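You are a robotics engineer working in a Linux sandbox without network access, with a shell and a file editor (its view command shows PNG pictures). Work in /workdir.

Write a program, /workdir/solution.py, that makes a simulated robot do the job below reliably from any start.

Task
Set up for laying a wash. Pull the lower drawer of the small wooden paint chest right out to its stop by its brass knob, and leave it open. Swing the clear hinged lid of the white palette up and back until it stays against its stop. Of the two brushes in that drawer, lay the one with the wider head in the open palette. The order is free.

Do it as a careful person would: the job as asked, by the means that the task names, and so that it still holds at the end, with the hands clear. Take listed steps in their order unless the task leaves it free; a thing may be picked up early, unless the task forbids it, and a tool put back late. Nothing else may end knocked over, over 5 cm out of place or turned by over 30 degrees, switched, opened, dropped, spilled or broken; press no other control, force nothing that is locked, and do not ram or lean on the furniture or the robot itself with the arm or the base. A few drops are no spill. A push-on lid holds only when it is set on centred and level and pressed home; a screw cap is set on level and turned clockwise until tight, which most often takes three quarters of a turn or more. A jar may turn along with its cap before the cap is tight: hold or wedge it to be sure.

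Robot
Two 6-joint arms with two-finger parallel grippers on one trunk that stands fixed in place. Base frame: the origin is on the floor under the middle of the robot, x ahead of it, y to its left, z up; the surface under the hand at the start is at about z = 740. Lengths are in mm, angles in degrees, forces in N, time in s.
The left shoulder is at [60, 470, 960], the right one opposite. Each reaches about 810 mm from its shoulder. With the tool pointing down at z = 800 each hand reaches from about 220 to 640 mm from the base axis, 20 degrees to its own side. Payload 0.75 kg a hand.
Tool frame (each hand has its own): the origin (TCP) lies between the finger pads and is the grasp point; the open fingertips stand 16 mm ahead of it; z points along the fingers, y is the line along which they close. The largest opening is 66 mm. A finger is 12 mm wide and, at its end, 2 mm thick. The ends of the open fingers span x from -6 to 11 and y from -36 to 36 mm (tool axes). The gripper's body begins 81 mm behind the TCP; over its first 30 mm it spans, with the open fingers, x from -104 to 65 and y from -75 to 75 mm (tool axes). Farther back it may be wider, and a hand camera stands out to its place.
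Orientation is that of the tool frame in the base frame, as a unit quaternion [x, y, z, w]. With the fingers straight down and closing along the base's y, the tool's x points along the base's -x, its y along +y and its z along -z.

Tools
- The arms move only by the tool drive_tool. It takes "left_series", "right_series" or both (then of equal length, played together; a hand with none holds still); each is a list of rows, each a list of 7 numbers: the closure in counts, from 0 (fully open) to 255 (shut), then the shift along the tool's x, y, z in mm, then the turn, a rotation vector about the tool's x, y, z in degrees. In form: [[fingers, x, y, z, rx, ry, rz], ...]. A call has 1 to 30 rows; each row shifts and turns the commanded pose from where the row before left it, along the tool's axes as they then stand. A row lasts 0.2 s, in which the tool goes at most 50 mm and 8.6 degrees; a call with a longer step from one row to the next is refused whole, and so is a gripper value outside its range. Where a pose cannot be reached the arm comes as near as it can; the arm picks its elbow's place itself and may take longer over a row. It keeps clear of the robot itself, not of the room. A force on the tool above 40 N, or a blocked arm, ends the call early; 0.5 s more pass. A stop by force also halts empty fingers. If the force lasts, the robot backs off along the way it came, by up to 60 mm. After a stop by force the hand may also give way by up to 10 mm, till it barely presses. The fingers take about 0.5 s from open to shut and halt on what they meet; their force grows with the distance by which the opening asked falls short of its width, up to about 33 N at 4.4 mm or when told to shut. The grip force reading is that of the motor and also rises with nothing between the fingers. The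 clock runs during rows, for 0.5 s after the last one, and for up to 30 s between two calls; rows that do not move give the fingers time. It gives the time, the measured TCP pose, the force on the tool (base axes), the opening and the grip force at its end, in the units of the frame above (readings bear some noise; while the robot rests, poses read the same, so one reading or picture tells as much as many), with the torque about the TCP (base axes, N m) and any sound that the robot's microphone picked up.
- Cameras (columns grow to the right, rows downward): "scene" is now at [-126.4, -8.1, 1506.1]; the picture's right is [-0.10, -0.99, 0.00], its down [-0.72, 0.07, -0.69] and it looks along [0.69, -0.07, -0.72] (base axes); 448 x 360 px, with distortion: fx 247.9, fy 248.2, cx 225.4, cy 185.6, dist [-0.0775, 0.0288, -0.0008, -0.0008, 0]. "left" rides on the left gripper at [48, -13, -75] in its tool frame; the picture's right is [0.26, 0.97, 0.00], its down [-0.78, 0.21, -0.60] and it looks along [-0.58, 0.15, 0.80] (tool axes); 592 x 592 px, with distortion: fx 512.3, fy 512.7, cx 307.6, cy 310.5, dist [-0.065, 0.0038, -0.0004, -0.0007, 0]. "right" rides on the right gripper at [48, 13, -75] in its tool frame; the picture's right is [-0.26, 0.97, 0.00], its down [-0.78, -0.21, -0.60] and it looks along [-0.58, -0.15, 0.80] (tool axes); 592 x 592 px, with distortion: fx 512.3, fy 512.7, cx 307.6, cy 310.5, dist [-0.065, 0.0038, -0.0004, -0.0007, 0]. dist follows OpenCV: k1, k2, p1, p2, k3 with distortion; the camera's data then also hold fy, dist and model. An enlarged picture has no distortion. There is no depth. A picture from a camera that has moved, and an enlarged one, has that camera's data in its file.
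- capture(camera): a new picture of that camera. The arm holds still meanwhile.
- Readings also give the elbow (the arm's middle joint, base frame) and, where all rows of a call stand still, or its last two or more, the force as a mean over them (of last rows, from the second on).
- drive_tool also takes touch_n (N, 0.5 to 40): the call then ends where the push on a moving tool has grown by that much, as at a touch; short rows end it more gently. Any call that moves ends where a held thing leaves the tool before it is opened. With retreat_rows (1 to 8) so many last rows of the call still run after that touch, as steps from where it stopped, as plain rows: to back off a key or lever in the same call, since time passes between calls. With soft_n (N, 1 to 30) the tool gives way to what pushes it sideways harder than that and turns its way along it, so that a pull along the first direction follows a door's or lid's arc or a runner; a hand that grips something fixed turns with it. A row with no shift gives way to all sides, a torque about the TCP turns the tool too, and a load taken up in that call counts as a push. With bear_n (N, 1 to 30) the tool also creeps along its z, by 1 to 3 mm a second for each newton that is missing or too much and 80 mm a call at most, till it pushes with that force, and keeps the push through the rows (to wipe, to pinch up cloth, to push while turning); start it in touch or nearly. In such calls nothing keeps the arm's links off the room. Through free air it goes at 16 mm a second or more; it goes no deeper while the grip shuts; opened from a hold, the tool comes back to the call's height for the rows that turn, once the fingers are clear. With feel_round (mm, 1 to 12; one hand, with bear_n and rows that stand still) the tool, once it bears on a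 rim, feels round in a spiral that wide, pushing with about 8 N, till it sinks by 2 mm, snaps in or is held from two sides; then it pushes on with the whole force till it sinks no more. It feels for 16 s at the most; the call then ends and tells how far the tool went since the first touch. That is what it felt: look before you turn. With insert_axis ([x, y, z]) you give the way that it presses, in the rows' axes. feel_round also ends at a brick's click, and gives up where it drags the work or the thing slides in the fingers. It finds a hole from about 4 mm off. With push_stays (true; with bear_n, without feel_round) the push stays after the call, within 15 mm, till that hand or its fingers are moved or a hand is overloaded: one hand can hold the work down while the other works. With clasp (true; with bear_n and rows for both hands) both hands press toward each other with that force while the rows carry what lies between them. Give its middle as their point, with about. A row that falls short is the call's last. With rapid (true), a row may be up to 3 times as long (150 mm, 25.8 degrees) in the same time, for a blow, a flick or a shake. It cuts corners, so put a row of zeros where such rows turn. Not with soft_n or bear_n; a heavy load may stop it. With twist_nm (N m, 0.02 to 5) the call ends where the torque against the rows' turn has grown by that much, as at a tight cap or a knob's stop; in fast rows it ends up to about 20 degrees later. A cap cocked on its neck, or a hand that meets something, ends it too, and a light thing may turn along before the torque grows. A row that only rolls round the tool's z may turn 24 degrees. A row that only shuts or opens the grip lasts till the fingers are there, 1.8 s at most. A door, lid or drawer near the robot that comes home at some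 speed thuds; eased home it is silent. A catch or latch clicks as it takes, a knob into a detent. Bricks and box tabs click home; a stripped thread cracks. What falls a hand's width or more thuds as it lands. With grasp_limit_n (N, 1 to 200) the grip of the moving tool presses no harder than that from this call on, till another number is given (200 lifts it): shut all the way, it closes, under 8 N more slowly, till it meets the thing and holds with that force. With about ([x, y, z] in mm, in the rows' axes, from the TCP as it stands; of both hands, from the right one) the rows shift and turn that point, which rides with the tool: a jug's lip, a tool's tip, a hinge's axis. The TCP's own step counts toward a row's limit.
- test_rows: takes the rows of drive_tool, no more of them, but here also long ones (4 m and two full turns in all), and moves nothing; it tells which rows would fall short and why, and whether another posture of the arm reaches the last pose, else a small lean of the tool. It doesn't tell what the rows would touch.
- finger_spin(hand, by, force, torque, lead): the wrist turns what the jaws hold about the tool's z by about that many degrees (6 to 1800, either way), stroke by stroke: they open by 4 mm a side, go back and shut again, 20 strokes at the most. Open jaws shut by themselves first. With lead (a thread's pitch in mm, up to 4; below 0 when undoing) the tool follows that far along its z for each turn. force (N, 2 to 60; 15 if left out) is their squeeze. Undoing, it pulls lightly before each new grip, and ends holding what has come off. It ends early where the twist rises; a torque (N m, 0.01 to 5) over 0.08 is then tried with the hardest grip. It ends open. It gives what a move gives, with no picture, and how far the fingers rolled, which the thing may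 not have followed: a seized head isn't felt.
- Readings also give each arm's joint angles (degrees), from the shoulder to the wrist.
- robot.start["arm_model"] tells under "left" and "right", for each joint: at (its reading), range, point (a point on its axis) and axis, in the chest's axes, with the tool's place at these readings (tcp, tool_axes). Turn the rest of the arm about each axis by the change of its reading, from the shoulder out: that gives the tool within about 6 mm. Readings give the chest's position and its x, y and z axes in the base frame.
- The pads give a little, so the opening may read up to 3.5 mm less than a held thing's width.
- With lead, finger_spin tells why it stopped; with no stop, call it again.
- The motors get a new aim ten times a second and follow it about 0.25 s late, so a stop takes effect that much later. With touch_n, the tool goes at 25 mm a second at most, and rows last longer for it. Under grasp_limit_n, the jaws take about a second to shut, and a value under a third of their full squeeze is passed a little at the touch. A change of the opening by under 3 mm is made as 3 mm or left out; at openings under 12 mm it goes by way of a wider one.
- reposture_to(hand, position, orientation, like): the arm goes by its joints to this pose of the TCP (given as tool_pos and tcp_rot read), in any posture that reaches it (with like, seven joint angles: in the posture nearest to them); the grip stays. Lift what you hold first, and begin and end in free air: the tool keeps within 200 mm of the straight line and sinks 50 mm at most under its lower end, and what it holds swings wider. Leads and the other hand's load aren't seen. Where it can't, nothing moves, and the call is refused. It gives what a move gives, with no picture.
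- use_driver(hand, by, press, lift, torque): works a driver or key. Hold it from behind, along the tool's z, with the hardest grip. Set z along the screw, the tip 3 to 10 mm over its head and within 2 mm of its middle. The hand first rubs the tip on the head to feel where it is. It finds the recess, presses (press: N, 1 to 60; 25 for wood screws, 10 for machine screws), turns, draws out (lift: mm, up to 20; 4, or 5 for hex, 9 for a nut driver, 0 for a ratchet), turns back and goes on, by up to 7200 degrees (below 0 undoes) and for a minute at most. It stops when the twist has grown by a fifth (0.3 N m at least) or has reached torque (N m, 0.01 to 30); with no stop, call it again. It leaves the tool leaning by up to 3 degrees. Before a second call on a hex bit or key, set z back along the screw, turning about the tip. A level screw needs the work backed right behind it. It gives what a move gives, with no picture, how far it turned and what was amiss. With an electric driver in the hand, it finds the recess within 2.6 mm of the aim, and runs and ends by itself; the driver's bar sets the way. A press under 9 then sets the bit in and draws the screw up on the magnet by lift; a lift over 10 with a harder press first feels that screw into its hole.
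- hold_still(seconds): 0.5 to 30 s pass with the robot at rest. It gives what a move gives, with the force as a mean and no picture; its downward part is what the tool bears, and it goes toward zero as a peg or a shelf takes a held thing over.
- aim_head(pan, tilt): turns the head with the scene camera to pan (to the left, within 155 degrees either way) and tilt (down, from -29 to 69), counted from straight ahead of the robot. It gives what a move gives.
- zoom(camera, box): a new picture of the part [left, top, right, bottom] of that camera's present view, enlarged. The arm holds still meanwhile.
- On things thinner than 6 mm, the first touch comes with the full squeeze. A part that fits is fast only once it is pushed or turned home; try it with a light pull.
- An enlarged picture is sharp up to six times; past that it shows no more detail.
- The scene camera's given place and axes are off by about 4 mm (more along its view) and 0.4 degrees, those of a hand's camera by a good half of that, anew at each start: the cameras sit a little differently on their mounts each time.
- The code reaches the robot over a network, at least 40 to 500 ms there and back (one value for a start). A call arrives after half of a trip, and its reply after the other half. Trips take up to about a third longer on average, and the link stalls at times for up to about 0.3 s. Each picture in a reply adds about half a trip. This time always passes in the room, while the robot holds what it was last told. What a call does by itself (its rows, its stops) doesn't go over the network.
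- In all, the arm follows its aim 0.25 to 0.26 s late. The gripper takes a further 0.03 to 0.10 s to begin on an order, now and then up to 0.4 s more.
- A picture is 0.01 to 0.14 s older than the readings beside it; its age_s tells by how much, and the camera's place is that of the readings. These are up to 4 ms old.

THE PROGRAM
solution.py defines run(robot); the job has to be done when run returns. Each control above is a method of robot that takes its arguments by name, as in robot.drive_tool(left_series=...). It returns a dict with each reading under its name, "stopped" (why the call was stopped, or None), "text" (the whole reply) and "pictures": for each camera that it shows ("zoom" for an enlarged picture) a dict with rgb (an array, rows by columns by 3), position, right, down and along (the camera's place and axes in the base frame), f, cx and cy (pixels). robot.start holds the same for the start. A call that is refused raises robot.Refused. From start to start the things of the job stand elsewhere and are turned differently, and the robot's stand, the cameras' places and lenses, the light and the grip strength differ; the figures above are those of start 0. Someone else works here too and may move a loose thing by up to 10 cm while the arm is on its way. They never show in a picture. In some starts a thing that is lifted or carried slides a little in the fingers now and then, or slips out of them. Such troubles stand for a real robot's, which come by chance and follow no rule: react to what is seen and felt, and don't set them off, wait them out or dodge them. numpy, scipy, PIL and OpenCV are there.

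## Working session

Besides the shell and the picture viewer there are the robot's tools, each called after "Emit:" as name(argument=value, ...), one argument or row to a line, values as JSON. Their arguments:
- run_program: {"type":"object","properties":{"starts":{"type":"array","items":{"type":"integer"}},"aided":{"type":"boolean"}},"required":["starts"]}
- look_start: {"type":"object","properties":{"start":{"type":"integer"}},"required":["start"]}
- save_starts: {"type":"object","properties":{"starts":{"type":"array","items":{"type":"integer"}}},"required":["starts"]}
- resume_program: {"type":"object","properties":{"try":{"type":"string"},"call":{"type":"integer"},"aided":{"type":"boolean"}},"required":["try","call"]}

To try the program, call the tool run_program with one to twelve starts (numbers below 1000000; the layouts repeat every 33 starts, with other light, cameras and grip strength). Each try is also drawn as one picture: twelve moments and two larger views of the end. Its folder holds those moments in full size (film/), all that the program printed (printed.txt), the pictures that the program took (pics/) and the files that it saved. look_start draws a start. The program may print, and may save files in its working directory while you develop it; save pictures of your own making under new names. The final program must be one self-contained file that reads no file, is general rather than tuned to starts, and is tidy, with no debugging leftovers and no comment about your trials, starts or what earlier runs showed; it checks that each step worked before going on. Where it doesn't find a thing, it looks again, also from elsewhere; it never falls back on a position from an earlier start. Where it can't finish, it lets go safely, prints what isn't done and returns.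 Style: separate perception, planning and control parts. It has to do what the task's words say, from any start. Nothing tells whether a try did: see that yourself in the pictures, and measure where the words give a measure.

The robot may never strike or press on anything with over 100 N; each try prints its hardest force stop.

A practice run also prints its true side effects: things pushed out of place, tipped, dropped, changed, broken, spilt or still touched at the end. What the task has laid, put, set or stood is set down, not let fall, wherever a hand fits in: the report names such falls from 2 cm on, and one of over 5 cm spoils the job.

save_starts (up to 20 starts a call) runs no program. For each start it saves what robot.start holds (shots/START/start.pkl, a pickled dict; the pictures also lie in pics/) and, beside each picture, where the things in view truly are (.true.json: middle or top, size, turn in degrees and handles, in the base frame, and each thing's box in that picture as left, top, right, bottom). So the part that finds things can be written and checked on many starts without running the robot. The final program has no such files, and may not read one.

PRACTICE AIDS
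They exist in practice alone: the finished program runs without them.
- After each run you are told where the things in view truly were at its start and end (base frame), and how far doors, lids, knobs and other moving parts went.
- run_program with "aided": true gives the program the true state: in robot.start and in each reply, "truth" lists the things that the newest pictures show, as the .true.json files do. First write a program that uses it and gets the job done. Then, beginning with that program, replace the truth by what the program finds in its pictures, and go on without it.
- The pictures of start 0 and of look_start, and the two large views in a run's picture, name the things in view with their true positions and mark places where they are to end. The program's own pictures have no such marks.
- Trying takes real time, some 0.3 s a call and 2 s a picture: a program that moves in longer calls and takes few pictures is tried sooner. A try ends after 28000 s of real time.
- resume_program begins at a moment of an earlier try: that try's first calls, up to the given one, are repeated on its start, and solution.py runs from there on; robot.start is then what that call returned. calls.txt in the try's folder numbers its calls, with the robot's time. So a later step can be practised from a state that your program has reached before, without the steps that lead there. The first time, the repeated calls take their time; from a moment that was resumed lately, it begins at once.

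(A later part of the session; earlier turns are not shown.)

```bash
cd /workdir; ls; cmp solution.py bak/solution_ctx9c.py && echo same; wc solution.py
```

```text
bak
build.sh
dev
last.py
mont.py
nt.sh
pics
runs
shots
solution.py
src
start0
sub.py
summ.py
v
same
 1928 10626 88616 solution.py
```

Emit:
run_program(
  starts=[198,199,200,201,202,203,204,205,206,207,208,209],
)

```text
start 198: the program ran to its end; ended at 669 s after 241 calls; force stops 0; side effects: none; picture: runs/086_start198/film.png
truly, at the start (base frame, mm): lower paint drawer middle [834.0, -291.0, 769.0], slid to 0.0 (shut 0.0, open 155.0); palette lid middle [444.0, -77.0, 784.0], turned to -0.0 degrees (shut 0.0, open 109.0); palette middle [447.0, -77.0, 756.0], turned 175.0 degrees
truly, at the end (base frame, mm): lower paint drawer middle [675.0, -305.0, 769.0], slid to 155.0 (shut 0.0, open 155.0); palette lid middle [573.0, -125.0, 853.0], turned to 109.0 degrees (shut 0.0, open 109.0); wide wash brush middle [409.0, -40.0, 751.0], turned -82.0 degrees; palette middle [405.0, -60.0, 756.0], turned 159.0 degrees
truly, parts that move: lower paint drawer slides from 0 (shut) to 155 (open) mm: 0 at the start, 0 to 155 on the way, 155 at the end; palette lid turns from 0 (shut) to 109 (open) degrees: -0 at the start, -0 to 109 on the way, 109 at the end; upper paint drawer slides from 0 (shut) to 155 (open) mm: 0 at the start, 0 to 0 on the way, 0 at the end
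Done.

start 199: the program ran to its end; ended at 750 s after 273 calls; force stops 0; side effects: none; picture: runs/086_start199/film.png
truly, at the start (base frame, mm): lower paint drawer middle [735.0, -290.0, 769.0], slid to 0.0 (shut 0.0, open 155.0); palette lid middle [421.0, 101.0, 784.0], turned to -0.0 degrees (shut 0.0, open 109.0); palette middle [419.0, 103.0, 756.0], turned -55.0 degrees
truly, at the end (base frame, mm): lower paint drawer middle [576.0, -305.0, 769.0], slid to 154.9 (shut 0.0, open 155.0); palette lid middle [333.0, 261.0, 853.0], turned to 109.0 degrees (shut 0.0, open 109.0); wide wash brush middle [432.0, 77.0, 752.0], turned 40.0 degrees; palette middle [431.0, 110.0, 756.0], turned -57.0 degrees
truly, parts that move: lower paint drawer slides from 0 (shut) to 155 (open) mm: 0 at the start, 0 to 155 on the way, 154.9 at the end; palette lid turns from 0 (shut) to 109 (open) degrees: -0 at the start, -0 to 109 on the way, 109 at the end; upper paint drawer slides from 0 (shut) to 155 (open) mm: 0 at the start, 0 to 0 on the way, 0 at the end
Done.

start 200: the program ran to its end; ended at 865 s after 306 calls; force stops 0; side effects: none; picture: runs/086_start200/film.png
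truly, at the start (base frame, mm): lower paint drawer middle [784.0, -241.0, 769.0], slid to 0.0 (shut 0.0, open 155.0); palette lid middle [386.0, 110.0, 784.0], turned to -0.0 degrees (shut 0.0, open 109.0); palette middle [389.0, 111.0, 756.0], turned -172.0 degrees
truly, at the end (base frame, mm): lower paint drawer middle [628.0, -255.0, 769.0], slid to 154.9 (shut 0.0, open 155.0); palette lid middle [557.0, 170.0, 853.0], turned to 109.0 degrees (shut 0.0, open 109.0); wide wash brush middle [381.0, 129.0, 751.0], turned 127.0 degrees; palette middle [387.0, 109.0, 756.0], turned -160.0 degrees
truly, parts that move: lower paint drawer slides from 0 (shut) to 155 (open) mm: 0 at the start, 0 to 155 on the way, 154.9 at the end; palette lid turns from 0 (shut) to 109 (open) degrees: -0 at the start, -0 to 109 on the way, 109 at the end; upper paint drawer slides from 0 (shut) to 155 (open) mm: 0 at the start, 0 to 0 on the way, 0 at the end
Trouble: stopped in row 6 (right hand): the held thing left the tool; the commanded pose is now the measured one
Done.

start 201: the program ran to its end; ended at 966 s after 335 calls; force stops 0; side effects: none; picture: runs/086_start201/film.png
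truly, at the start (base frame, mm): lower paint drawer middle [734.0, -241.0, 769.0], slid to 0.0 (shut 0.0, open 155.0); palette lid middle [391.0, 177.0, 784.0], turned to -0.0 degrees (shut 0.0, open 109.0); palette middle [392.0, 180.0, 756.0], turned -113.0 degrees
truly, at the end (base frame, mm): lower paint drawer middle [579.0, -257.0, 769.0], slid to 154.3 (shut 0.0, open 155.0); palette lid middle [501.0, 331.0, 853.0], turned to 109.0 degrees (shut 0.0, open 109.0); wide wash brush middle [400.0, 189.0, 750.0], turned 143.0 degrees; palette middle [396.0, 185.0, 756.0], turned -125.0 degrees
truly, parts that move: lower paint drawer slides from 0 (shut) to 155 (open) mm: 0 at the start, 0 to 155 on the way, 154.3 at the end; palette lid turns from 0 (shut) to 109 (open) degrees: -0 at the start, -0 to 109 on the way, 109 at the end; upper paint drawer slides from 0 (shut) to 155 (open) mm: 0 at the start, 0 to 0 on the way, 0 at the end; easel frame turns from 0 (shut) to 7 (open) degrees: 0 at the start, 0 to 0 on the way, 0 at the end
Trouble: stopped in row 4 (right hand): the held thing left the tool; the commanded pose is now the measured one
Done.

start 202: the program ran to its end; ended at 1059 s after 375 calls; force stops 1, the hardest at 51 N; side effects: none; picture: runs/086_start202/film.png
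truly, at the start (base frame, mm): lower paint drawer middle [784.0, -291.0, 769.0], slid to 0.0 (shut 0.0, open 155.0); palette lid middle [336.0, 19.0, 784.0], turned to -0.0 degrees (shut 0.0, open 109.0); palette middle [339.0, 19.0, 756.0], turned -178.0 degrees
truly, at the end (base frame, mm): lower paint drawer middle [625.0, -306.0, 769.0], slid to 155.0 (shut 0.0, open 155.0); palette lid middle [525.0, -66.0, 853.0], turned to 109.0 degrees (shut 0.0, open 109.0); wide wash brush middle [361.0, 17.0, 751.0], turned -110.0 degrees; palette middle [356.0, -5.0, 756.0], turned 160.0 degrees
truly, parts that move: lower paint drawer slides from 0 (shut) to 155 (open) mm: 0 at the start, 0 to 155 on the way, 155 at the end; palette lid turns from 0 (shut) to 109 (open) degrees: -0 at the start, -0 to 109 on the way, 109 at the end; upper paint drawer slides from 0 (shut) to 155 (open) mm: 0 at the start, 0 to 0 on the way, 0 at the end
Trouble: stopped in row 12 (right hand): the force on the tool passed its limit at 51 N (the readings are from after the stop); the commanded pose is now the measured one
Trouble: stopped in row 10 (right hand): the held thing left the tool; the commanded pose is now the measured one
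Done.

start 203: the program ran to its end; ended at 897 s after 293 calls; force stops 0; side effects: none; picture: runs/086_start203/film.png
truly, at the start (base frame, mm): lower paint drawer middle [684.0, -241.0, 769.0], slid to 0.0 (shut 0.0, open 155.0); palette lid middle [397.0, 212.0, 784.0], turned to -0.0 degrees (shut 0.0, open 109.0); palette middle [396.0, 215.0, 756.0], turned -65.0 degrees
truly, at the end (base frame, mm): lower paint drawer middle [529.0, -254.0, 769.0], slid to 153.6 (shut 0.0, open 155.0); palette lid middle [358.0, 393.0, 853.0], turned to 109.0 degrees (shut 0.0, open 109.0); wide wash brush middle [382.0, 213.0, 750.0], turned 160.0 degrees; palette middle [398.0, 218.0, 756.0], turned -77.0 degrees
truly, parts that move: lower paint drawer slides from 0 (shut) to 155 (open) mm: 0 at the start, 0 to 155 on the way, 153.6 at the end; palette lid turns from 0 (shut) to 109 (open) degrees: -0 at the start, -0 to 109 on the way, 109 at the end; upper paint drawer slides from 0 (shut) to 155 (open) mm: 0 at the start, 0 to 0 on the way, 0 at the end; easel frame turns from 0 (shut) to 7 (open) degrees: 0 at the start, 0 to 0 on the way, 0 at the end
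Done.

start 204: the program ran to its end; ended at 256 s after 91 calls; force stops 0; side effects: lower drawer was not taken as far as it goes; picture: runs/086_start204/film.png
truly, at the start (base frame, mm): lower paint drawer middle [796.0, 385.0, 769.0], slid to 0.0 (shut 0.0, open 155.0); palette lid middle [290.0, 368.0, 784.0], turned to -0.0 degrees (shut 0.0, open 109.0); palette middle [291.0, 366.0, 756.0], turned 107.0 degrees
truly, at the end (base frame, mm): lower paint drawer middle [796.0, 385.0, 769.0], slid to 0.0 (shut 0.0, open 155.0); palette lid middle [291.0, 370.0, 784.0], turned to -0.0 degrees (shut 0.0, open 109.0); palette middle [292.0, 367.0, 756.0], turned 107.0 degrees; sponge middle [361.0, 813.0, 756.0]
truly, parts that move: lower paint drawer slides from 0 (shut) to 155 (open) mm: 0 at the start, 0 to 0 on the way, 0 at the end; palette lid turns from 0 (shut) to 109 (open) degrees: -0 at the start, -0 to -0 on the way, -0 at the end; upper paint drawer slides from 0 (shut) to 155 (open) mm: 0 at the start, 0 to 0 on the way, 0 at the end
Trouble: the palette has no room to stand open beside the open drawer within 5 cm of its place
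Not done: the lid is not open; the drawer is not at its stop; the wide brush is not in the palette

start 205: the program ran to its end; ended at 1230 s after 438 calls; force stops 0; side effects: none; picture: runs/086_start205/film.png
truly, at the start (base frame, mm): lower paint drawer middle [784.0, -191.0, 769.0], slid to 0.0 (shut 0.0, open 155.0); palette lid middle [405.0, 184.0, 784.0], turned to -0.0 degrees (shut 0.0, open 109.0); palette middle [405.0, 181.0, 756.0], turned 90.0 degrees
truly, at the end (base frame, mm): lower paint drawer middle [627.0, -206.0, 769.0], slid to 154.0 (shut 0.0, open 155.0); palette lid middle [474.0, 1.0, 853.0], turned to 109.0 degrees (shut 0.0, open 109.0); wide wash brush middle [420.0, 177.0, 750.0], turned 173.0 degrees; palette middle [405.0, 167.0, 756.0], turned 112.0 degrees
truly, parts that move: lower paint drawer slides from 0 (shut) to 155 (open) mm: 0 at the start, 0 to 155 on the way, 154 at the end; palette lid turns from 0 (shut) to 109 (open) degrees: -0 at the start, -0 to 109 on the way, 109 at the end; upper paint drawer slides from 0 (shut) to 155 (open) mm: 0 at the start, 0 to 0 on the way, 0 at the end
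Done.

start 206: the program ran to its end; ended at 258 s after 90 calls; force stops 0; side effects: lower drawer was not taken as far as it goes; picture: runs/086_start206/film.png
truly, at the start (base frame, mm): lower paint drawer middle [734.0, -191.0, 769.0], slid to 0.0 (shut 0.0, open 155.0); palette lid middle [462.0, -12.0, 784.0], turned to -0.0 degrees (shut 0.0, open 109.0); palette middle [465.0, -11.0, 756.0], turned -174.0 degrees
truly, at the end (base frame, mm): lower paint drawer middle [734.0, -191.0, 769.0], slid to 0.0 (shut 0.0, open 155.0); palette lid middle [462.0, -12.0, 784.0], turned to -0.0 degrees (shut 0.0, open 109.0); palette middle [465.0, -11.0, 756.0], turned -174.0 degrees
truly, parts that move: lower paint drawer slides from 0 (shut) to 155 (open) mm: 0 at the start, 0 to 0 on the way, 0 at the end; palette lid turns from 0 (shut) to 109 (open) degrees: -0 at the start, -0 to -0 on the way, -0 at the end; upper paint drawer slides from 0 (shut) to 155 (open) mm: 0 at the start, 0 to 0 on the way, 0 at the end
Trouble: the palette has no room to stand open beside the open drawer within 5 cm of its place
Not done: the lid is not open; the drawer is not at its stop; the wide brush is not in the palette

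start 207: the program ran to its end; ended at 787 s after 280 calls; force stops 0; side effects: none; picture: runs/086_start207/film.png
truly, at the start (base frame, mm): lower paint drawer middle [735.0, -240.0, 769.0], slid to 0.0 (shut 0.0, open 155.0); palette lid middle [404.0, 32.0, 784.0], turned to -0.0 degrees (shut 0.0, open 109.0); palette middle [405.0, 29.0, 756.0], turned 107.0 degrees
truly, at the end (base frame, mm): lower paint drawer middle [578.0, -255.0, 769.0], slid to 153.2 (shut 0.0, open 155.0); palette lid middle [474.0, -90.0, 853.0], turned to 109.0 degrees (shut 0.0, open 109.0); wide wash brush middle [395.0, 79.0, 754.0], turned -104.0 degrees; palette middle [380.0, 64.0, 756.0], turned 121.0 degrees
truly, parts that move: lower paint drawer slides from 0 (shut) to 155 (open) mm: 0 at the start, 0 to 155 on the way, 153.2 at the end; palette lid turns from 0 (shut) to 109 (open) degrees: -0 at the start, -0 to 109 on the way, 109 at the end; upper paint drawer slides from 0 (shut) to 155 (open) mm: 0 at the start, 0 to 0 on the way, 0 at the end
Trouble: a hand is held up on its way
Done.

start 208: the program ran to its end; ended at 796 s after 288 calls; force stops 0; side effects: none; picture: runs/086_start208/film.png
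truly, at the start (base frame, mm): lower paint drawer middle [834.0, -241.0, 769.0], slid to 0.0 (shut 0.0, open 155.0); palette lid middle [451.0, -10.0, 784.0], turned to -0.0 degrees (shut 0.0, open 109.0); palette middle [450.0, -7.0, 756.0], turned -70.0 degrees
truly, at the end (base frame, mm): lower paint drawer middle [677.0, -254.0, 769.0], slid to 155.0 (shut 0.0, open 155.0); palette lid middle [390.0, 183.0, 853.0], turned to 109.0 degrees (shut 0.0, open 109.0); wide wash brush middle [436.0, 11.0, 752.0], turned -130.0 degrees; palette middle [450.0, 13.0, 756.0], turned -71.0 degrees
truly, parts that move: lower paint drawer slides from 0 (shut) to 155 (open) mm: 0 at the start, 0 to 155 on the way, 155 at the end; palette lid turns from 0 (shut) to 109 (open) degrees: -0 at the start, -0 to 109 on the way, 109 at the end; upper paint drawer slides from 0 (shut) to 155 (open) mm: 0 at the start, 0 to 0 on the way, 0 at the end
Trouble: stopped in row 5 (right hand): the held thing left the tool; the commanded pose is now the measured one
Done.

start 209: the program ran to its end; ended at 303 s after 107 calls; force stops 0; side effects: lower drawer was not taken as far as it goes; picture: runs/086_start209/film.png
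truly, at the start (base frame, mm): lower paint drawer middle [834.0, -241.0, 769.0], slid to 0.0 (shut 0.0, open 155.0); palette lid middle [508.0, 198.0, 784.0], turned to -0.0 degrees (shut 0.0, open 109.0); palette middle [508.0, 201.0, 756.0], turned -87.0 degrees
truly, at the end (base frame, mm): lower paint drawer middle [834.0, -241.0, 769.0], slid to 0.0 (shut 0.0, open 155.0); palette lid middle [559.0, 242.0, 784.0], turned to -0.0 degrees (shut 0.0, open 109.0); palette middle [558.0, 245.0, 756.0], turned -86.0 degrees
truly, parts that move: lower paint drawer slides from 0 (shut) to 155 (open) mm: 0 at the start, 0 to 0 on the way, 0 at the end; palette lid turns from 0 (shut) to 109 (open) degrees: -0 at the start, -0 to -0 on the way, -0 at the end; upper paint drawer slides from 0 (shut) to 155 (open) mm: 0 at the start, 0 to 0 on the way, 0 at the end
Trouble: the palette does not lie as it did
Trouble: the palette has no room to stand open beside the open drawer within 5 cm of its place
Not done: the lid is not open; the drawer is not at its stop; the wide brush is not in the palette; the palette is not back in its place
```

```bash
cd /workdir; cat runs/086_start209/calls.txt | tail -40; cat runs/086_start209/printed.txt
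```

```text
68 196.5 s drive_tool
69 203.2 s drive_tool
70 204.0 s drive_tool
71 204.1 s capture
72 210.8 s drive_tool
73 217.4 s drive_tool
74 218.8 s drive_tool
75 218.9 s capture
76 223.6 s drive_tool
77 229.0 s drive_tool
78 229.1 s capture
79 233.4 s drive_tool
80 237.6 s drive_tool
81 242.6 s drive_tool
82 242.7 s zoom
83 244.2 s zoom
84 244.4 s zoom
85 244.6 s capture
86 245.3 s zoom
87 245.9 s zoom
88 246.1 s zoom
89 254.3 s drive_tool
90 259.6 s drive_tool
91 264.6 s drive_tool
92 270.4 s drive_tool
93 270.5 s zoom
94 273.0 s drive_tool
95 275.2 s drive_tool
96 279.4 s drive_tool
97 284.4 s drive_tool
98 289.5 s drive_tool
99 295.3 s drive_tool
100 295.4 s zoom
101 295.6 s zoom
102 295.8 s capture
103 296.6 s zoom
104 297.2 s zoom
105 297.3 s zoom
106 300.7 s drive_tool
107 303.0 s drive_tool
Trouble: the palette does not lie as it did
Trouble: the palette has no room to stand open beside the open drawer within 5 cm of its place
Not done: the lid is not open; the drawer is not at its stop; the wide brush is not in the palette; the palette is not back in its place
```

View /workdir/runs/086_start209/film.png

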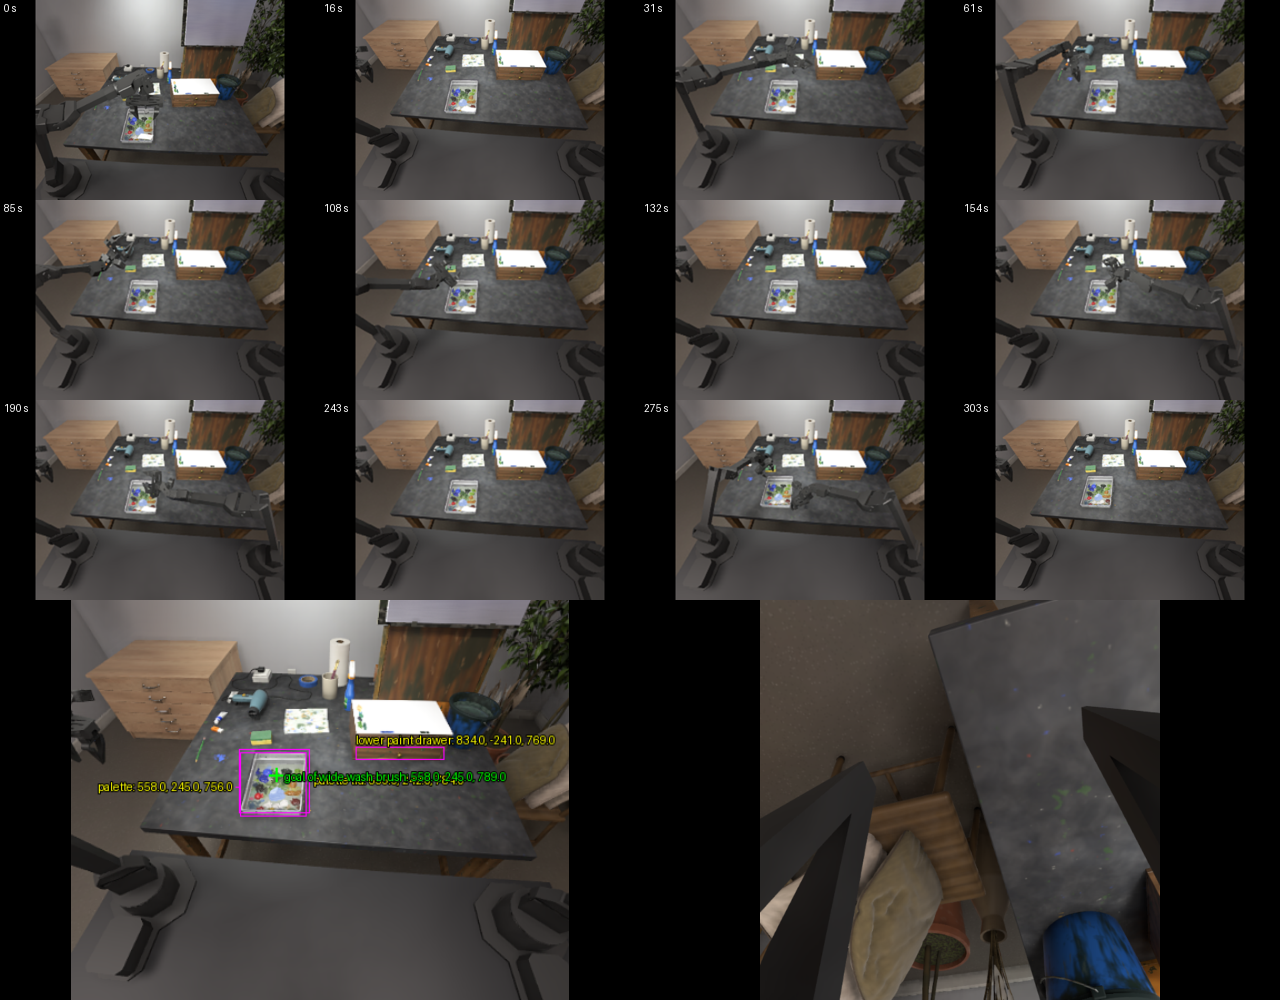

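```bash
cd /workdir; wc src/*; cat src/4_job.py
```

```text
  205   945  6933 src/0_geometry.py
  413  2416 19873 src/1_perception.py
  624  4266 31892 src/2_planning.py
  164   865  7430 src/3_control.py
  543  2275 24210 src/4_job.py
 1949 10767 90338 total
# ======================================================================================
# The job
# ======================================================================================

HEAD_POSES = ((5, 52), (35, 55), (-25, 52), (5, 40))
PRY_FORCE = 20.0
HARDEST_PRY = 38.0
SHOVE_FORCE = 5.0
FLOOR_FORCE = 5.0
NEARLY_OUT = DRAWER_TRAVEL - 15
MOST_TROUBLES = 20


class Job:
    """Looks at the scene, does the next step that is missing, and looks again."""

    def __init__(self, robot):
        self.motion = Motion(robot)
        self.arms = self.motion.arms
        self.eyes = Eyes(robot)
        self.pry_force = PRY_FORCE
        self.palette = self.home = self.chest = self.board = self.paints = self.veiled = self.brush = None
        self.holder = self.grip = self.stop_seen = None
        self.lid_angle = self.travel = self.press_down = self.shoves = self.returns = 0
        self.unlatched = self.pulled = False
        self.narrow = []

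    # ---- getting about ----

    @property
    def models(self):
        return {name: arm.model for name, arm in self.arms.items()}

    def other(self, arm):
        return next(other for other in self.arms.values() if other is not arm)

    def furniture(self):
        return furniture(self.chest, self.travel)

    def things(self):
        return TRUNK if self.home is None else [*self.furniture(), *palette_boxes(self.palette, self.lid_angle)]

    def obstacles(self, arm):
        return [*ROOM, *self.things(), *arm_boxes(self.other(arm).model, self.other(arm).joints)]

    def go(self, arm, joints):
        load = place(np.linalg.inv(self.grip), BRUSH_OUTLINE) if arm is self.holder else NO_LOAD
        for waypoint in plan_transit(arm.model, arm.joints, joints, arm.width, self.obstacles(arm), load):
            self.motion.follow({arm.name: waypoint}, 28)

    def begin(self, move, opening=None):
        if move.score == -np.inf:
            raise Trouble("the next move is out of reach")
        if opening is not None:
            self.motion.jaws(move.name, opening)
        self.go(self.arms[move.name], move.joints[0])

    def park(self):
        for arm in self.arms.values():
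            if abs(arm.joints - parked(arm.model)).max() > 8:
                self.go(arm, parked(arm.model))

    def withdraw(self):
        """After a trouble, takes the fingers back from whatever they are at."""
        if self.holder and not holds_brush(self.holder.width):
            self.holder = None
        for arm in self.arms.values():
            if arm is not self.holder and arm.opening == 0:
                self.motion.jaws(arm.name, arm.width + 14)
            for _ in range(3):
                with contextlib.suppress(Trouble):
                    escape = plan_escape(arm.model, arm.joints, arm.width, self.obstacles(arm))
                    self.motion.arrive({arm.name: escape}, 8, within=20)
                    break

    # ---- looking ----

    def palette_view(self, palette):
        return self.eyes.close_up(palette, (-135, -185, RIM_Z), (135, 185, RIM_Z))

    def paint_colours(self):
        return vividness(self.palette_view(self.palette), self.palette)

    def board_view(self):
        return self.eyes.close_up(self.chest, (-70, -130, BOARD_Z), (320, 270, BOARD_Z))

    def look_from_hand(self, spot):
        arm = self.other(self.holder) if self.holder else self.arms["left" if spot[1] > 0 else "right"]
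        for joints in plan_looks(arm.model, spot, 330, self.obstacles(arm), 2):
            self.motion.jaws(arm.name, FULL_OPENING)
            self.go(arm, joints)
            yield self.eyes.from_hand(arm)

    def find_palette(self):
        """Looks where the palette was, then at every light rectangle off the chest. Once known, its paints tell it."""
        def guesses():
            if self.palette is not None:
                yield self.palette
            for frame in light_rectangles(self.eyes.overview(), TRAY_HALF + 3, RIM_Z - 6):
                if gaps(place(frame, [RIM_Z * Z]), chest_boxes(self.chest)).min() > 0:
                    yield frame

        for guess in guesses():
            if self.paints is None:
                palette, share = fit_tray(self.palette_view(guess), guess)
            else:
                guess = track_paint(self.paints, self.palette_view(guess), guess)
                palette, share = (None, 0) if guess is None else fit_rim(self.palette_view(guess), guess, (6, 3))
            note("share", share, guess, palette)
            if share > 0.5:
                return palette
        raise Trouble("the palette is not to be seen")

    def find_chest(self):
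        for board in light_rectangles(self.eyes.overview(), BOARD_HALF, BOARD_Z):
            guess = board @ shift(-BOARD_MIDDLE * X)
            chest = fit_chest(self.eyes.close_up(guess, (0, -200, TABLE_Z), (20, 200, BOARD_Z)), guess)
            if chest is not None:
                return chest
        raise Trouble("the paint chest is not to be seen")

    def follow_chest(self):
        before, self.board = self.board, self.board_view()
        self.chest = track_chest(before, self.board, self.chest)

    def follow_drawer(self):
        """A drawer whose knob does not show through the open lid is taken to stand as it was last seen or felt."""
        travel = measure_travel(self.eyes.close_up(self.chest, (-200, -90, KNOB_Z), (40, 90, KNOB_Z)), self.chest)
        if travel is not None:
            self.travel = travel
            if self.pulled:
                self.stop_seen = self.stop_seen or travel
                self.pulled = travel > max(NEARLY_OUT, self.stop_seen - 4)
                note("stop", self.travel, self.stop_seen)

    def wide_brush(self, brushes, floor):
        """The wide one of the brushes on one floor, or None. Among the paints a ferrule cannot be measured,
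        but no other brush than the one that was picked up can have got there."""
        if floor == DRAWER_FLOOR and len(brushes) > 1 and not self.narrow:
            self.narrow = brushes[1:]
        for brush in brushes:
            if (self.grip is not None if floor == TRAY_FLOOR else is_wide(brush)) and is_new(brush.frame, self.narrow):
                return brush.frame
        return None

    def find_brush(self):
        """Looks in the drawer and in the palette, from the head and then from a hand, and last over the table."""
        def from_head(spot):
            return [self.eyes.close_up(shift(spot), (-170, -190, 0), (170, 190, 0))]

        likely = [place(self.chest, [-50, 0, DRAWER_FLOOR]), place(self.palette, TRAY_FLOOR * Z)]
        table = place(self.chest @ TABLE_EDGE, points(*grid((120, 320), (200, 0, 400, -200, 600)), TABLE_Z))
        for spots, look in ((likely, from_head), (likely, self.look_from_hand), (table, from_head)):
            for spot in spots:
                for view in look(spot):
                    brushes = [brush for brush in find_brushes(view, shift(spot + HANDLE_RADIUS * Z), 200)
                               if floor_at(brush.frame[:3, 3], self.palette, self.chest) == spot[2]]
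                    note("brush", spot[2], *[[b.frame, b.width] for b in brushes])
                    wide = self.wide_brush(brushes, spot[2])
                    if wide is not None:
                        return wide
        raise Trouble("the wide brush is not to be seen")

    def first_look(self):
        for pan, tilt in HEAD_POSES:
            self.eyes.turn(pan, tilt)
            with contextlib.suppress(Trouble):
                self.chest = self.find_chest()
                self.palette = self.find_palette()
                self.home, self.paints = self.palette, paint_features(self.palette_view(self.palette), self.palette)
                return
        raise Trouble("the palette and the paint chest are not both to be seen")

    def survey(self):
        """Sees where everything is and how far the job has got."""
        self.park()
        if self.home is None:
            self.first_look()
        self.palette = self.find_palette()
        if self.veiled is not None:
            self.lid_angle = LID_STOP if is_unveiled(self.paint_colours(), self.veiled) else 0.0
        if self.travel < 5:
            with contextlib.suppress(Trouble):
                self.chest = self.find_chest()
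            self.board = self.board_view()
        else:
            self.follow_chest()
        self.follow_drawer()
        note("survey", self.palette, self.chest, self.lid_angle, self.travel)
        self.brush = None
        if self.travel > NEARLY_OUT and self.lid_angle and not self.holder:
            self.brush = self.find_brush()
            self.park()

    def calibrate(self):
        """Learns where the fingers of one arm truly are, from pictures of the palette."""
        arm = next(arm for arm in self.arms.values() if arm.model is arm.nominal)
        looks = []
        for joints in plan_looks(arm.nominal, place(self.palette, RIM_Z * Z), 330, self.obstacles(arm), 6):
            self.go(arm, joints)
            looks.append((arm.joints, self.eyes.picture(arm.name)))
        self.park()
        self.confirm_palette()
        model, share = fit_arm(arm.name, looks, self.paints, self.palette)
        note("cal", share)
        if share < 0.55:
            raise Trouble(f"the {arm.name} hand's pictures of the palette do not agree")
        arm.model = model

    # ---- the palette ----

    def confirm_palette(self, within=5.0):
        """Makes sure that the tray lies level where it did; gives the little that it has shifted."""
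        view = self.palette_view(self.palette)
        guess = track_paint(self.paints, view, self.palette)
        palette, share = fit_rim(view, self.palette) if guess is None else fit_rim(view, guess, (6, 3))
        note("confirm", share, mismatch(palette, self.palette), guess is not None and mismatch(guess, self.palette))
        if share < 0.25 or mismatch(palette, self.palette) > within or is_tipped(self.paints, view, palette):
            raise Trouble("the palette does not lie as it did")
        return (palette - self.palette)[:3, 3]

    def approach(self, moves):
        for move in sorted(moves, key=score_of):
            self.begin(move, FULL_OPENING)
        self.confirm_palette()
        self.motion.arrive(at(moves, 1))
        self.confirm_palette()

    def squeeze(self, moves, stage, force, pace=4):
        """Both hands press toward each other while they go through a part of their moves."""
        paths = at(moves, stage)
        front, rear = (self.arms[name].model.tool(np.atleast_2d(path)[-1]) for name, path in paths.items())
        across = unit((rear - front)[:3, 3] * [1, 1, 0])
        self.motion.follow(paths, pace, dict(zip(paths, force * np.array([1.1 * across - 0.05 * Z, -0.9 * across]))))

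    def clasp(self, moves, force):
        self.approach(moves)
        self.squeeze(moves, 2, 0.15 * force)
        self.motion.rest(moves[1].name)
        self.squeeze(moves, 2, force)

    def unclasp(self, moves, on, off, above):
        self.squeeze(moves, on, 0)
        self.motion.arrive(at(moves, off), 6, within=5)
        self.motion.arrive(at(moves, above), within=10)

    def worth_shoving(self, goal):
        """Each further shove toward a goal needs a better reason."""
        return mismatch(goal, self.palette) > 3 + 3 * self.shoves

    def drag(self, move):
        self.approach([move])
        self.motion.follow(at([move], [2, 3, 4]), 4)
        note("tab", self.motion.miss(move.name, move.joints[4]))
        if abs(self.motion.jaws(move.name, 0) - TAB_WIDTH) > 4:
            raise Trouble("the fingers missed the lid's tab")
        note("hold", self.arms[move.name].width)
        self.motion.arrive(at([move], slice(5, -2)), 6, within=3)
        self.motion.jaws(move.name, FULL_OPENING)
        self.motion.arrive(at([move], [-2, -1]), 6, within=10)

    def shove(self, goal):
        moves = plan_shove(self.models, self.palette, goal, self.furniture())
        note("shove", goal, moves)
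        if len(moves) == 1:
            self.drag(*moves)
        else:
            self.clasp(moves, SHOVE_FORCE)
            self.squeeze(moves, slice(3, -2), SHOVE_FORCE, 6)
            self.unclasp(moves, -3, -2, -1)
        self.shoves += 1

    def pry(self):
        """Undoes the catch. If the tray has risen with the lid, it is set down, and the next time is harder."""
        moves = plan_pry(self.models, self.palette, self.furniture(), self.pry_force)
        note("pry", moves, self.pry_force, [m.joints[2:-2, 2].min() for m in moves])
        try:
            self.clasp(moves, 0.6 * self.pry_force)
            self.squeeze(moves, 3, 0.9 * self.pry_force)
            self.squeeze(moves, 4, self.pry_force)
            self.squeeze(moves, 5, self.pry_force)
        except Overload:
            self.pry_force -= 3
            raise
        self.pry_force = min(self.pry_force + 8, HARDEST_PRY)
        self.squeeze(moves, 5, SHOVE_FORCE)
        self.unlatched, self.shoves = not is_tipped(self.paints, self.palette_view(self.palette), self.palette), 0
        if self.unlatched:
            self.unclasp(moves, -3, -2, -1)
        else:
            self.unclasp(moves, [4, 3, 2], 1, 0)

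    def unlatch(self):
        end = plan_open_place(self.models, self.palette, self.home, self.chest, self.furniture())
        spot = plan_pry_place(self.models, self.palette, end, self.chest, self.furniture(), self.pry_force)
        if self.worth_shoving(spot):
            self.shove(spot)
        else:
            self.pry()

    @contextlib.contextmanager
    def else_lower_lid(self, lift, stage):
        """On a trouble, the hand that bears the lid goes back the way it came."""
        try:
            yield
        except Trouble:
            self.lid_angle = 0
            self.motion.arrive(at(lift, slice(stage - 1, 0, -1)), 5, within=5)
            raise

    def swing(self):
        """Swings the lid to its stop. If the tray rises with it, the catch still holds."""
        moves = plan_swing(self.models, self.palette, self.furniture())
        note("swing", moves)
        if total(moves) == -np.inf:
            raise Trouble("no arm can follow the lid")
        lift, last = moves[:1], moves[-1:]
        self.veiled = self.paint_colours()
        self.approach(lift)
        self.unlatched = False
        self.motion.arrive(at(lift, 2), 6)
        for stage in (3, 4):
            self.motion.follow(at(lift, stage), 6)
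            with self.else_lower_lid(lift, stage):
                self.confirm_palette(16)
        self.motion.follow(at(lift, slice(5, -1)), 10)
        if len(moves) > 1:
            self.lid_angle = lid_angle_at(self.palette, self.arms[lift[0].name].tool) - 5
            with contextlib.suppress(Trouble):
                last = [displaced(self.models[last[0].name], last[0], self.confirm_palette(40))]
            with self.else_lower_lid(lift, -2):
                self.begin(last[0], FULL_OPENING)
                self.motion.arrive(at(last, 1))
            self.motion.follow(at(last, slice(2, 6)), 8)
            self.motion.arrive(at(lift, -1), 8, within=10)
            self.motion.follow(at(last, slice(6, -1)), 10)
        self.lid_angle = LID_STOP
        self.motion.arrive(at(last, -1), 8, within=10)

    def open_up(self):
        """Makes room for the lid and the drawer if need be, and opens the one that had better come first."""
        spot = plan_open_place(self.models, self.palette, self.home, self.chest, self.furniture())
        if self.worth_shoving(spot):
            self.shove(spot)
        elif not self.pulled and plan_opening(self.models, self.palette, self.chest)[0]:
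            self.pull()
        else:
            self.swing()

    def put_back(self):
        self.returns += 1
        move = plan_return(self.models, self.palette, self.home, self.chest, self.furniture())
        self.begin(move, BRUSH_OPENING)
        self.motion.arrive(at([move], 0))
        self.confirm_palette()
        self.motion.arrive(at([move], 1), 7, within=2)
        if abs(self.motion.jaws(move.name, 0) - TRAY_WALL) > 2.5:
            raise Trouble("the fingers missed the palette's wall")
        note("tow", move, self.arms[move.name].width)
        self.motion.arrive(at([move], [2, 3, 4]), 5, within=3)
        self.motion.jaws(move.name, BRUSH_OPENING)
        self.motion.arrive(at([move], -1), 7, within=10)

    # ---- the drawer ----

    def take_knob(self):
        move = plan_pull(self.models, self.chest, self.travel, [*TRUNK, *palette_boxes(self.palette, self.lid_angle)])
        arm = self.arms[move.name]
        self.begin(move, KNOB_OPENING)
        self.motion.arrive(at([move], 0))
        expected = place(self.chest, [-self.travel, 0, KNOB_Z])
        knob = find_knob(self.eyes.from_hand(arm), expected)
        if knob is None:
            raise Trouble("the knob is not where it was")
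        self.confirm_palette()
        move = displaced(arm.model, move, knob - expected)
        self.motion.arrive(at([move], 1), 7)
        if abs(self.motion.jaws(arm.name, 0) - KNOB_SIZE) > 5:
            raise Trouble("the fingers missed the knob")
        note("knob", move, knob - expected)
        return move

    def draw_to_stop(self, move):
        """Pulls until the light chest begins to come along, or the hand gets no farther.
        If the chest comes along early, the next pull bears down on the knob to keep it in place."""
        arm, chests, travels = self.arms[move.name], [self.chest], [self.travel]
        for stage in range(2, len(PULLS) + 1):
            self.motion.follow(at([move], stage), 8, {arm.name: -self.press_down * Z})
            self.follow_chest()
            self.travel = -place(np.linalg.inv(self.chest), arm.tool[:3, 3])[0]
            travels.append(self.travel)
            note("pulling", stage, self.travel, mismatch(self.chest, chests[0]), arm.width)
            if self.travel < NEARLY_OUT:
                chests.append(self.chest)
            elif mismatch(self.chest, chests[-1]) > 1.5 or (stage > 6 and self.travel - travels[-3] < 2):
                return
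            if mismatch(self.chest, chests[0]) > 15:
                self.press_down += 8
                raise Trouble("the chest came along with its drawer")
        raise Trouble("the drawer has not come to its stop")

    def pull(self):
        """A drawer that was already out, and tears its knob from the fingers, is at its stop too."""
        move = self.take_knob()
        with contextlib.suppress(Slip) if self.travel > NEARLY_OUT else contextlib.nullcontext():
            self.draw_to_stop(move)
        self.motion.rest(move.name)
        self.motion.jaws(move.name, KNOB_OPENING)
        self.travel, self.pulled, self.stop_seen = DRAWER_TRAVEL, True, None
        self.motion.arrive(at([move], [-2, -1]), 8, within=10)

    # ---- the brush ----

    def check_hold(self, arm):
        note("hold", arm.name, arm.width)
        if not holds_brush(arm.width):
            raise Trouble("the brush is not between the fingers")

    def pick(self):
        grip, move = plan_pick(self.models, self.brush, self.palette, self.things())
        arm = self.arms[move.name]
        self.begin(move, FULL_OPENING)
        self.motion.arrive(at([move], 0))
        aside = sight_handle(self.eyes.from_hand(arm), self.brush, station_of(grip))
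        note("pick", move, aside)
        if aside is None:
            raise Trouble("the brush is not where it was")
        moves = [displaced(arm.model, move, aside * self.brush[:3, 1])]
        self.motion.jaws(arm.name, BRUSH_OPENING)
        self.motion.arrive(at(moves, [1, 2]), 8)
        self.motion.follow(at(moves, 3), 5, {arm.name: -FLOOR_FORCE * Z})
        note("floor", self.motion.miss(arm.name, moves[0].joints[3]))
        self.motion.jaws(arm.name, 0)
        self.check_hold(arm)
        self.holder, self.grip = arm, grip
        self.motion.follow(at(moves, [2, 1, 0]), 8)
        self.check_hold(arm)

    def confirm_grip(self):
        """Makes sure that the brush sits in the fingers as it did; if not, learns how it sits now."""
        tool = self.holder.tool
        grip = sight_grip(self.eyes.close_up(tool, (-130, 0, -110), (130, 0, 130)), tool, self.grip)
        note("grip", grip is not None and place(self.grip @ np.linalg.inv(grip), points([0, 70], 0, 0)).ravel())
        if grip is not None and has_slid(self.grip, grip):
            self.grip = grip
            raise Trouble("the brush has slid in the fingers")

    def hand_over(self):
        giver, taker = self.holder, self.other(self.holder)
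        grip, (give, take) = plan_meeting(giver.model, self.grip, taker.model, self.palette,
                                          self.eyes.wide.position, self.things())
        note("meet", give, take)
        self.begin(give)
        self.motion.arrive(at([give], 1))
        self.begin(take, KNOB_OPENING)
        self.check_hold(giver)
        self.confirm_grip()
        self.motion.arrive(at([take], 1), 7)
        if not holds_brush(self.motion.jaws(taker.name, 0)):
            self.leave()
            raise Trouble("the other hand missed the brush")
        self.holder, self.grip = taker, grip
        self.motion.jaws(giver.name, KNOB_OPENING)
        self.motion.arrive(at([give], 0), 8, within=10)
        self.go(giver, parked(giver.model))

    def set_down(self, move):
        self.check_hold(self.holder)
        self.motion.arrive(at([move], [1, 2]), 8)
        self.motion.arrive(at([move], 3), 5, within=5)
        note("down", self.motion.miss(move.name, move.joints[3]))
        self.motion.jaws(move.name, BRUSH_OPENING)
        self.holder = None
        self.motion.arrive(at([move], [2, 1, 0]), 8, within=10)

    def move_brush(self):
        if not self.holder:
            self.pick()
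        if plan_lay(self.holder.model, self.grip, self.palette, self.things()).score < EASY_SCORE:
            self.hand_over()
        move = plan_lay(self.holder.model, self.grip, self.palette, self.things())
        note("lay", move)
        self.begin(move)
        self.confirm_palette()
        self.set_down(move)

    # ---- the whole ----

    @property
    def laid(self):
        return self.brush is not None and lies_in_tray(self.brush, self.palette)

    @property
    def in_place(self):
        return self.home is None or not has_strayed(self.palette, self.home)

    def missing(self):
        parts = {"the lid is not open": self.lid_angle == LID_STOP,
                 "the drawer is not at its stop": self.pulled,
                 "the wide brush is not in the palette": self.laid,
                 "the palette is not back in its place": self.in_place}
        return [text for text, done in parts.items() if not done]

    def next_step(self):
        if any(arm.model is arm.nominal for arm in self.arms.values()):
            return self.calibrate
        if not self.lid_angle:
            return self.open_up if self.unlatched else self.unlatch
        if self.holder:
            return self.move_brush
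        if not self.in_place and (self.returns < 3 or (self.pulled and self.laid)):
            return self.put_back
        return self.move_brush if self.travel > NEARLY_OUT and not self.laid else self.pull

    def leave(self):
        self.withdraw()
        if self.holder:
            move = plan_put_aside(self.holder.model, self.grip, self.chest, self.things())
            self.begin(move)
            self.set_down(move)
        self.park()


def run(robot):
    job = Job(robot)
    troubles = 0
    for _ in range(30):
        try:
            if troubles:
                job.withdraw()
            job.survey()
            if not job.missing() or troubles == MOST_TROUBLES:
                break
            job.next_step()()
        except (Trouble, robot.Refused) as trouble:
            print("Trouble:", trouble)
            note("TROUBLE", trouble)
            troubles += 1
            if troubles > MOST_TROUBLES or isinstance(trouble, Impasse):
                break
    with contextlib.suppress(Trouble, robot.Refused):
        job.leave()
    print("Not done: " + "; ".join(job.missing()) if job.missing() else "Done.")
```

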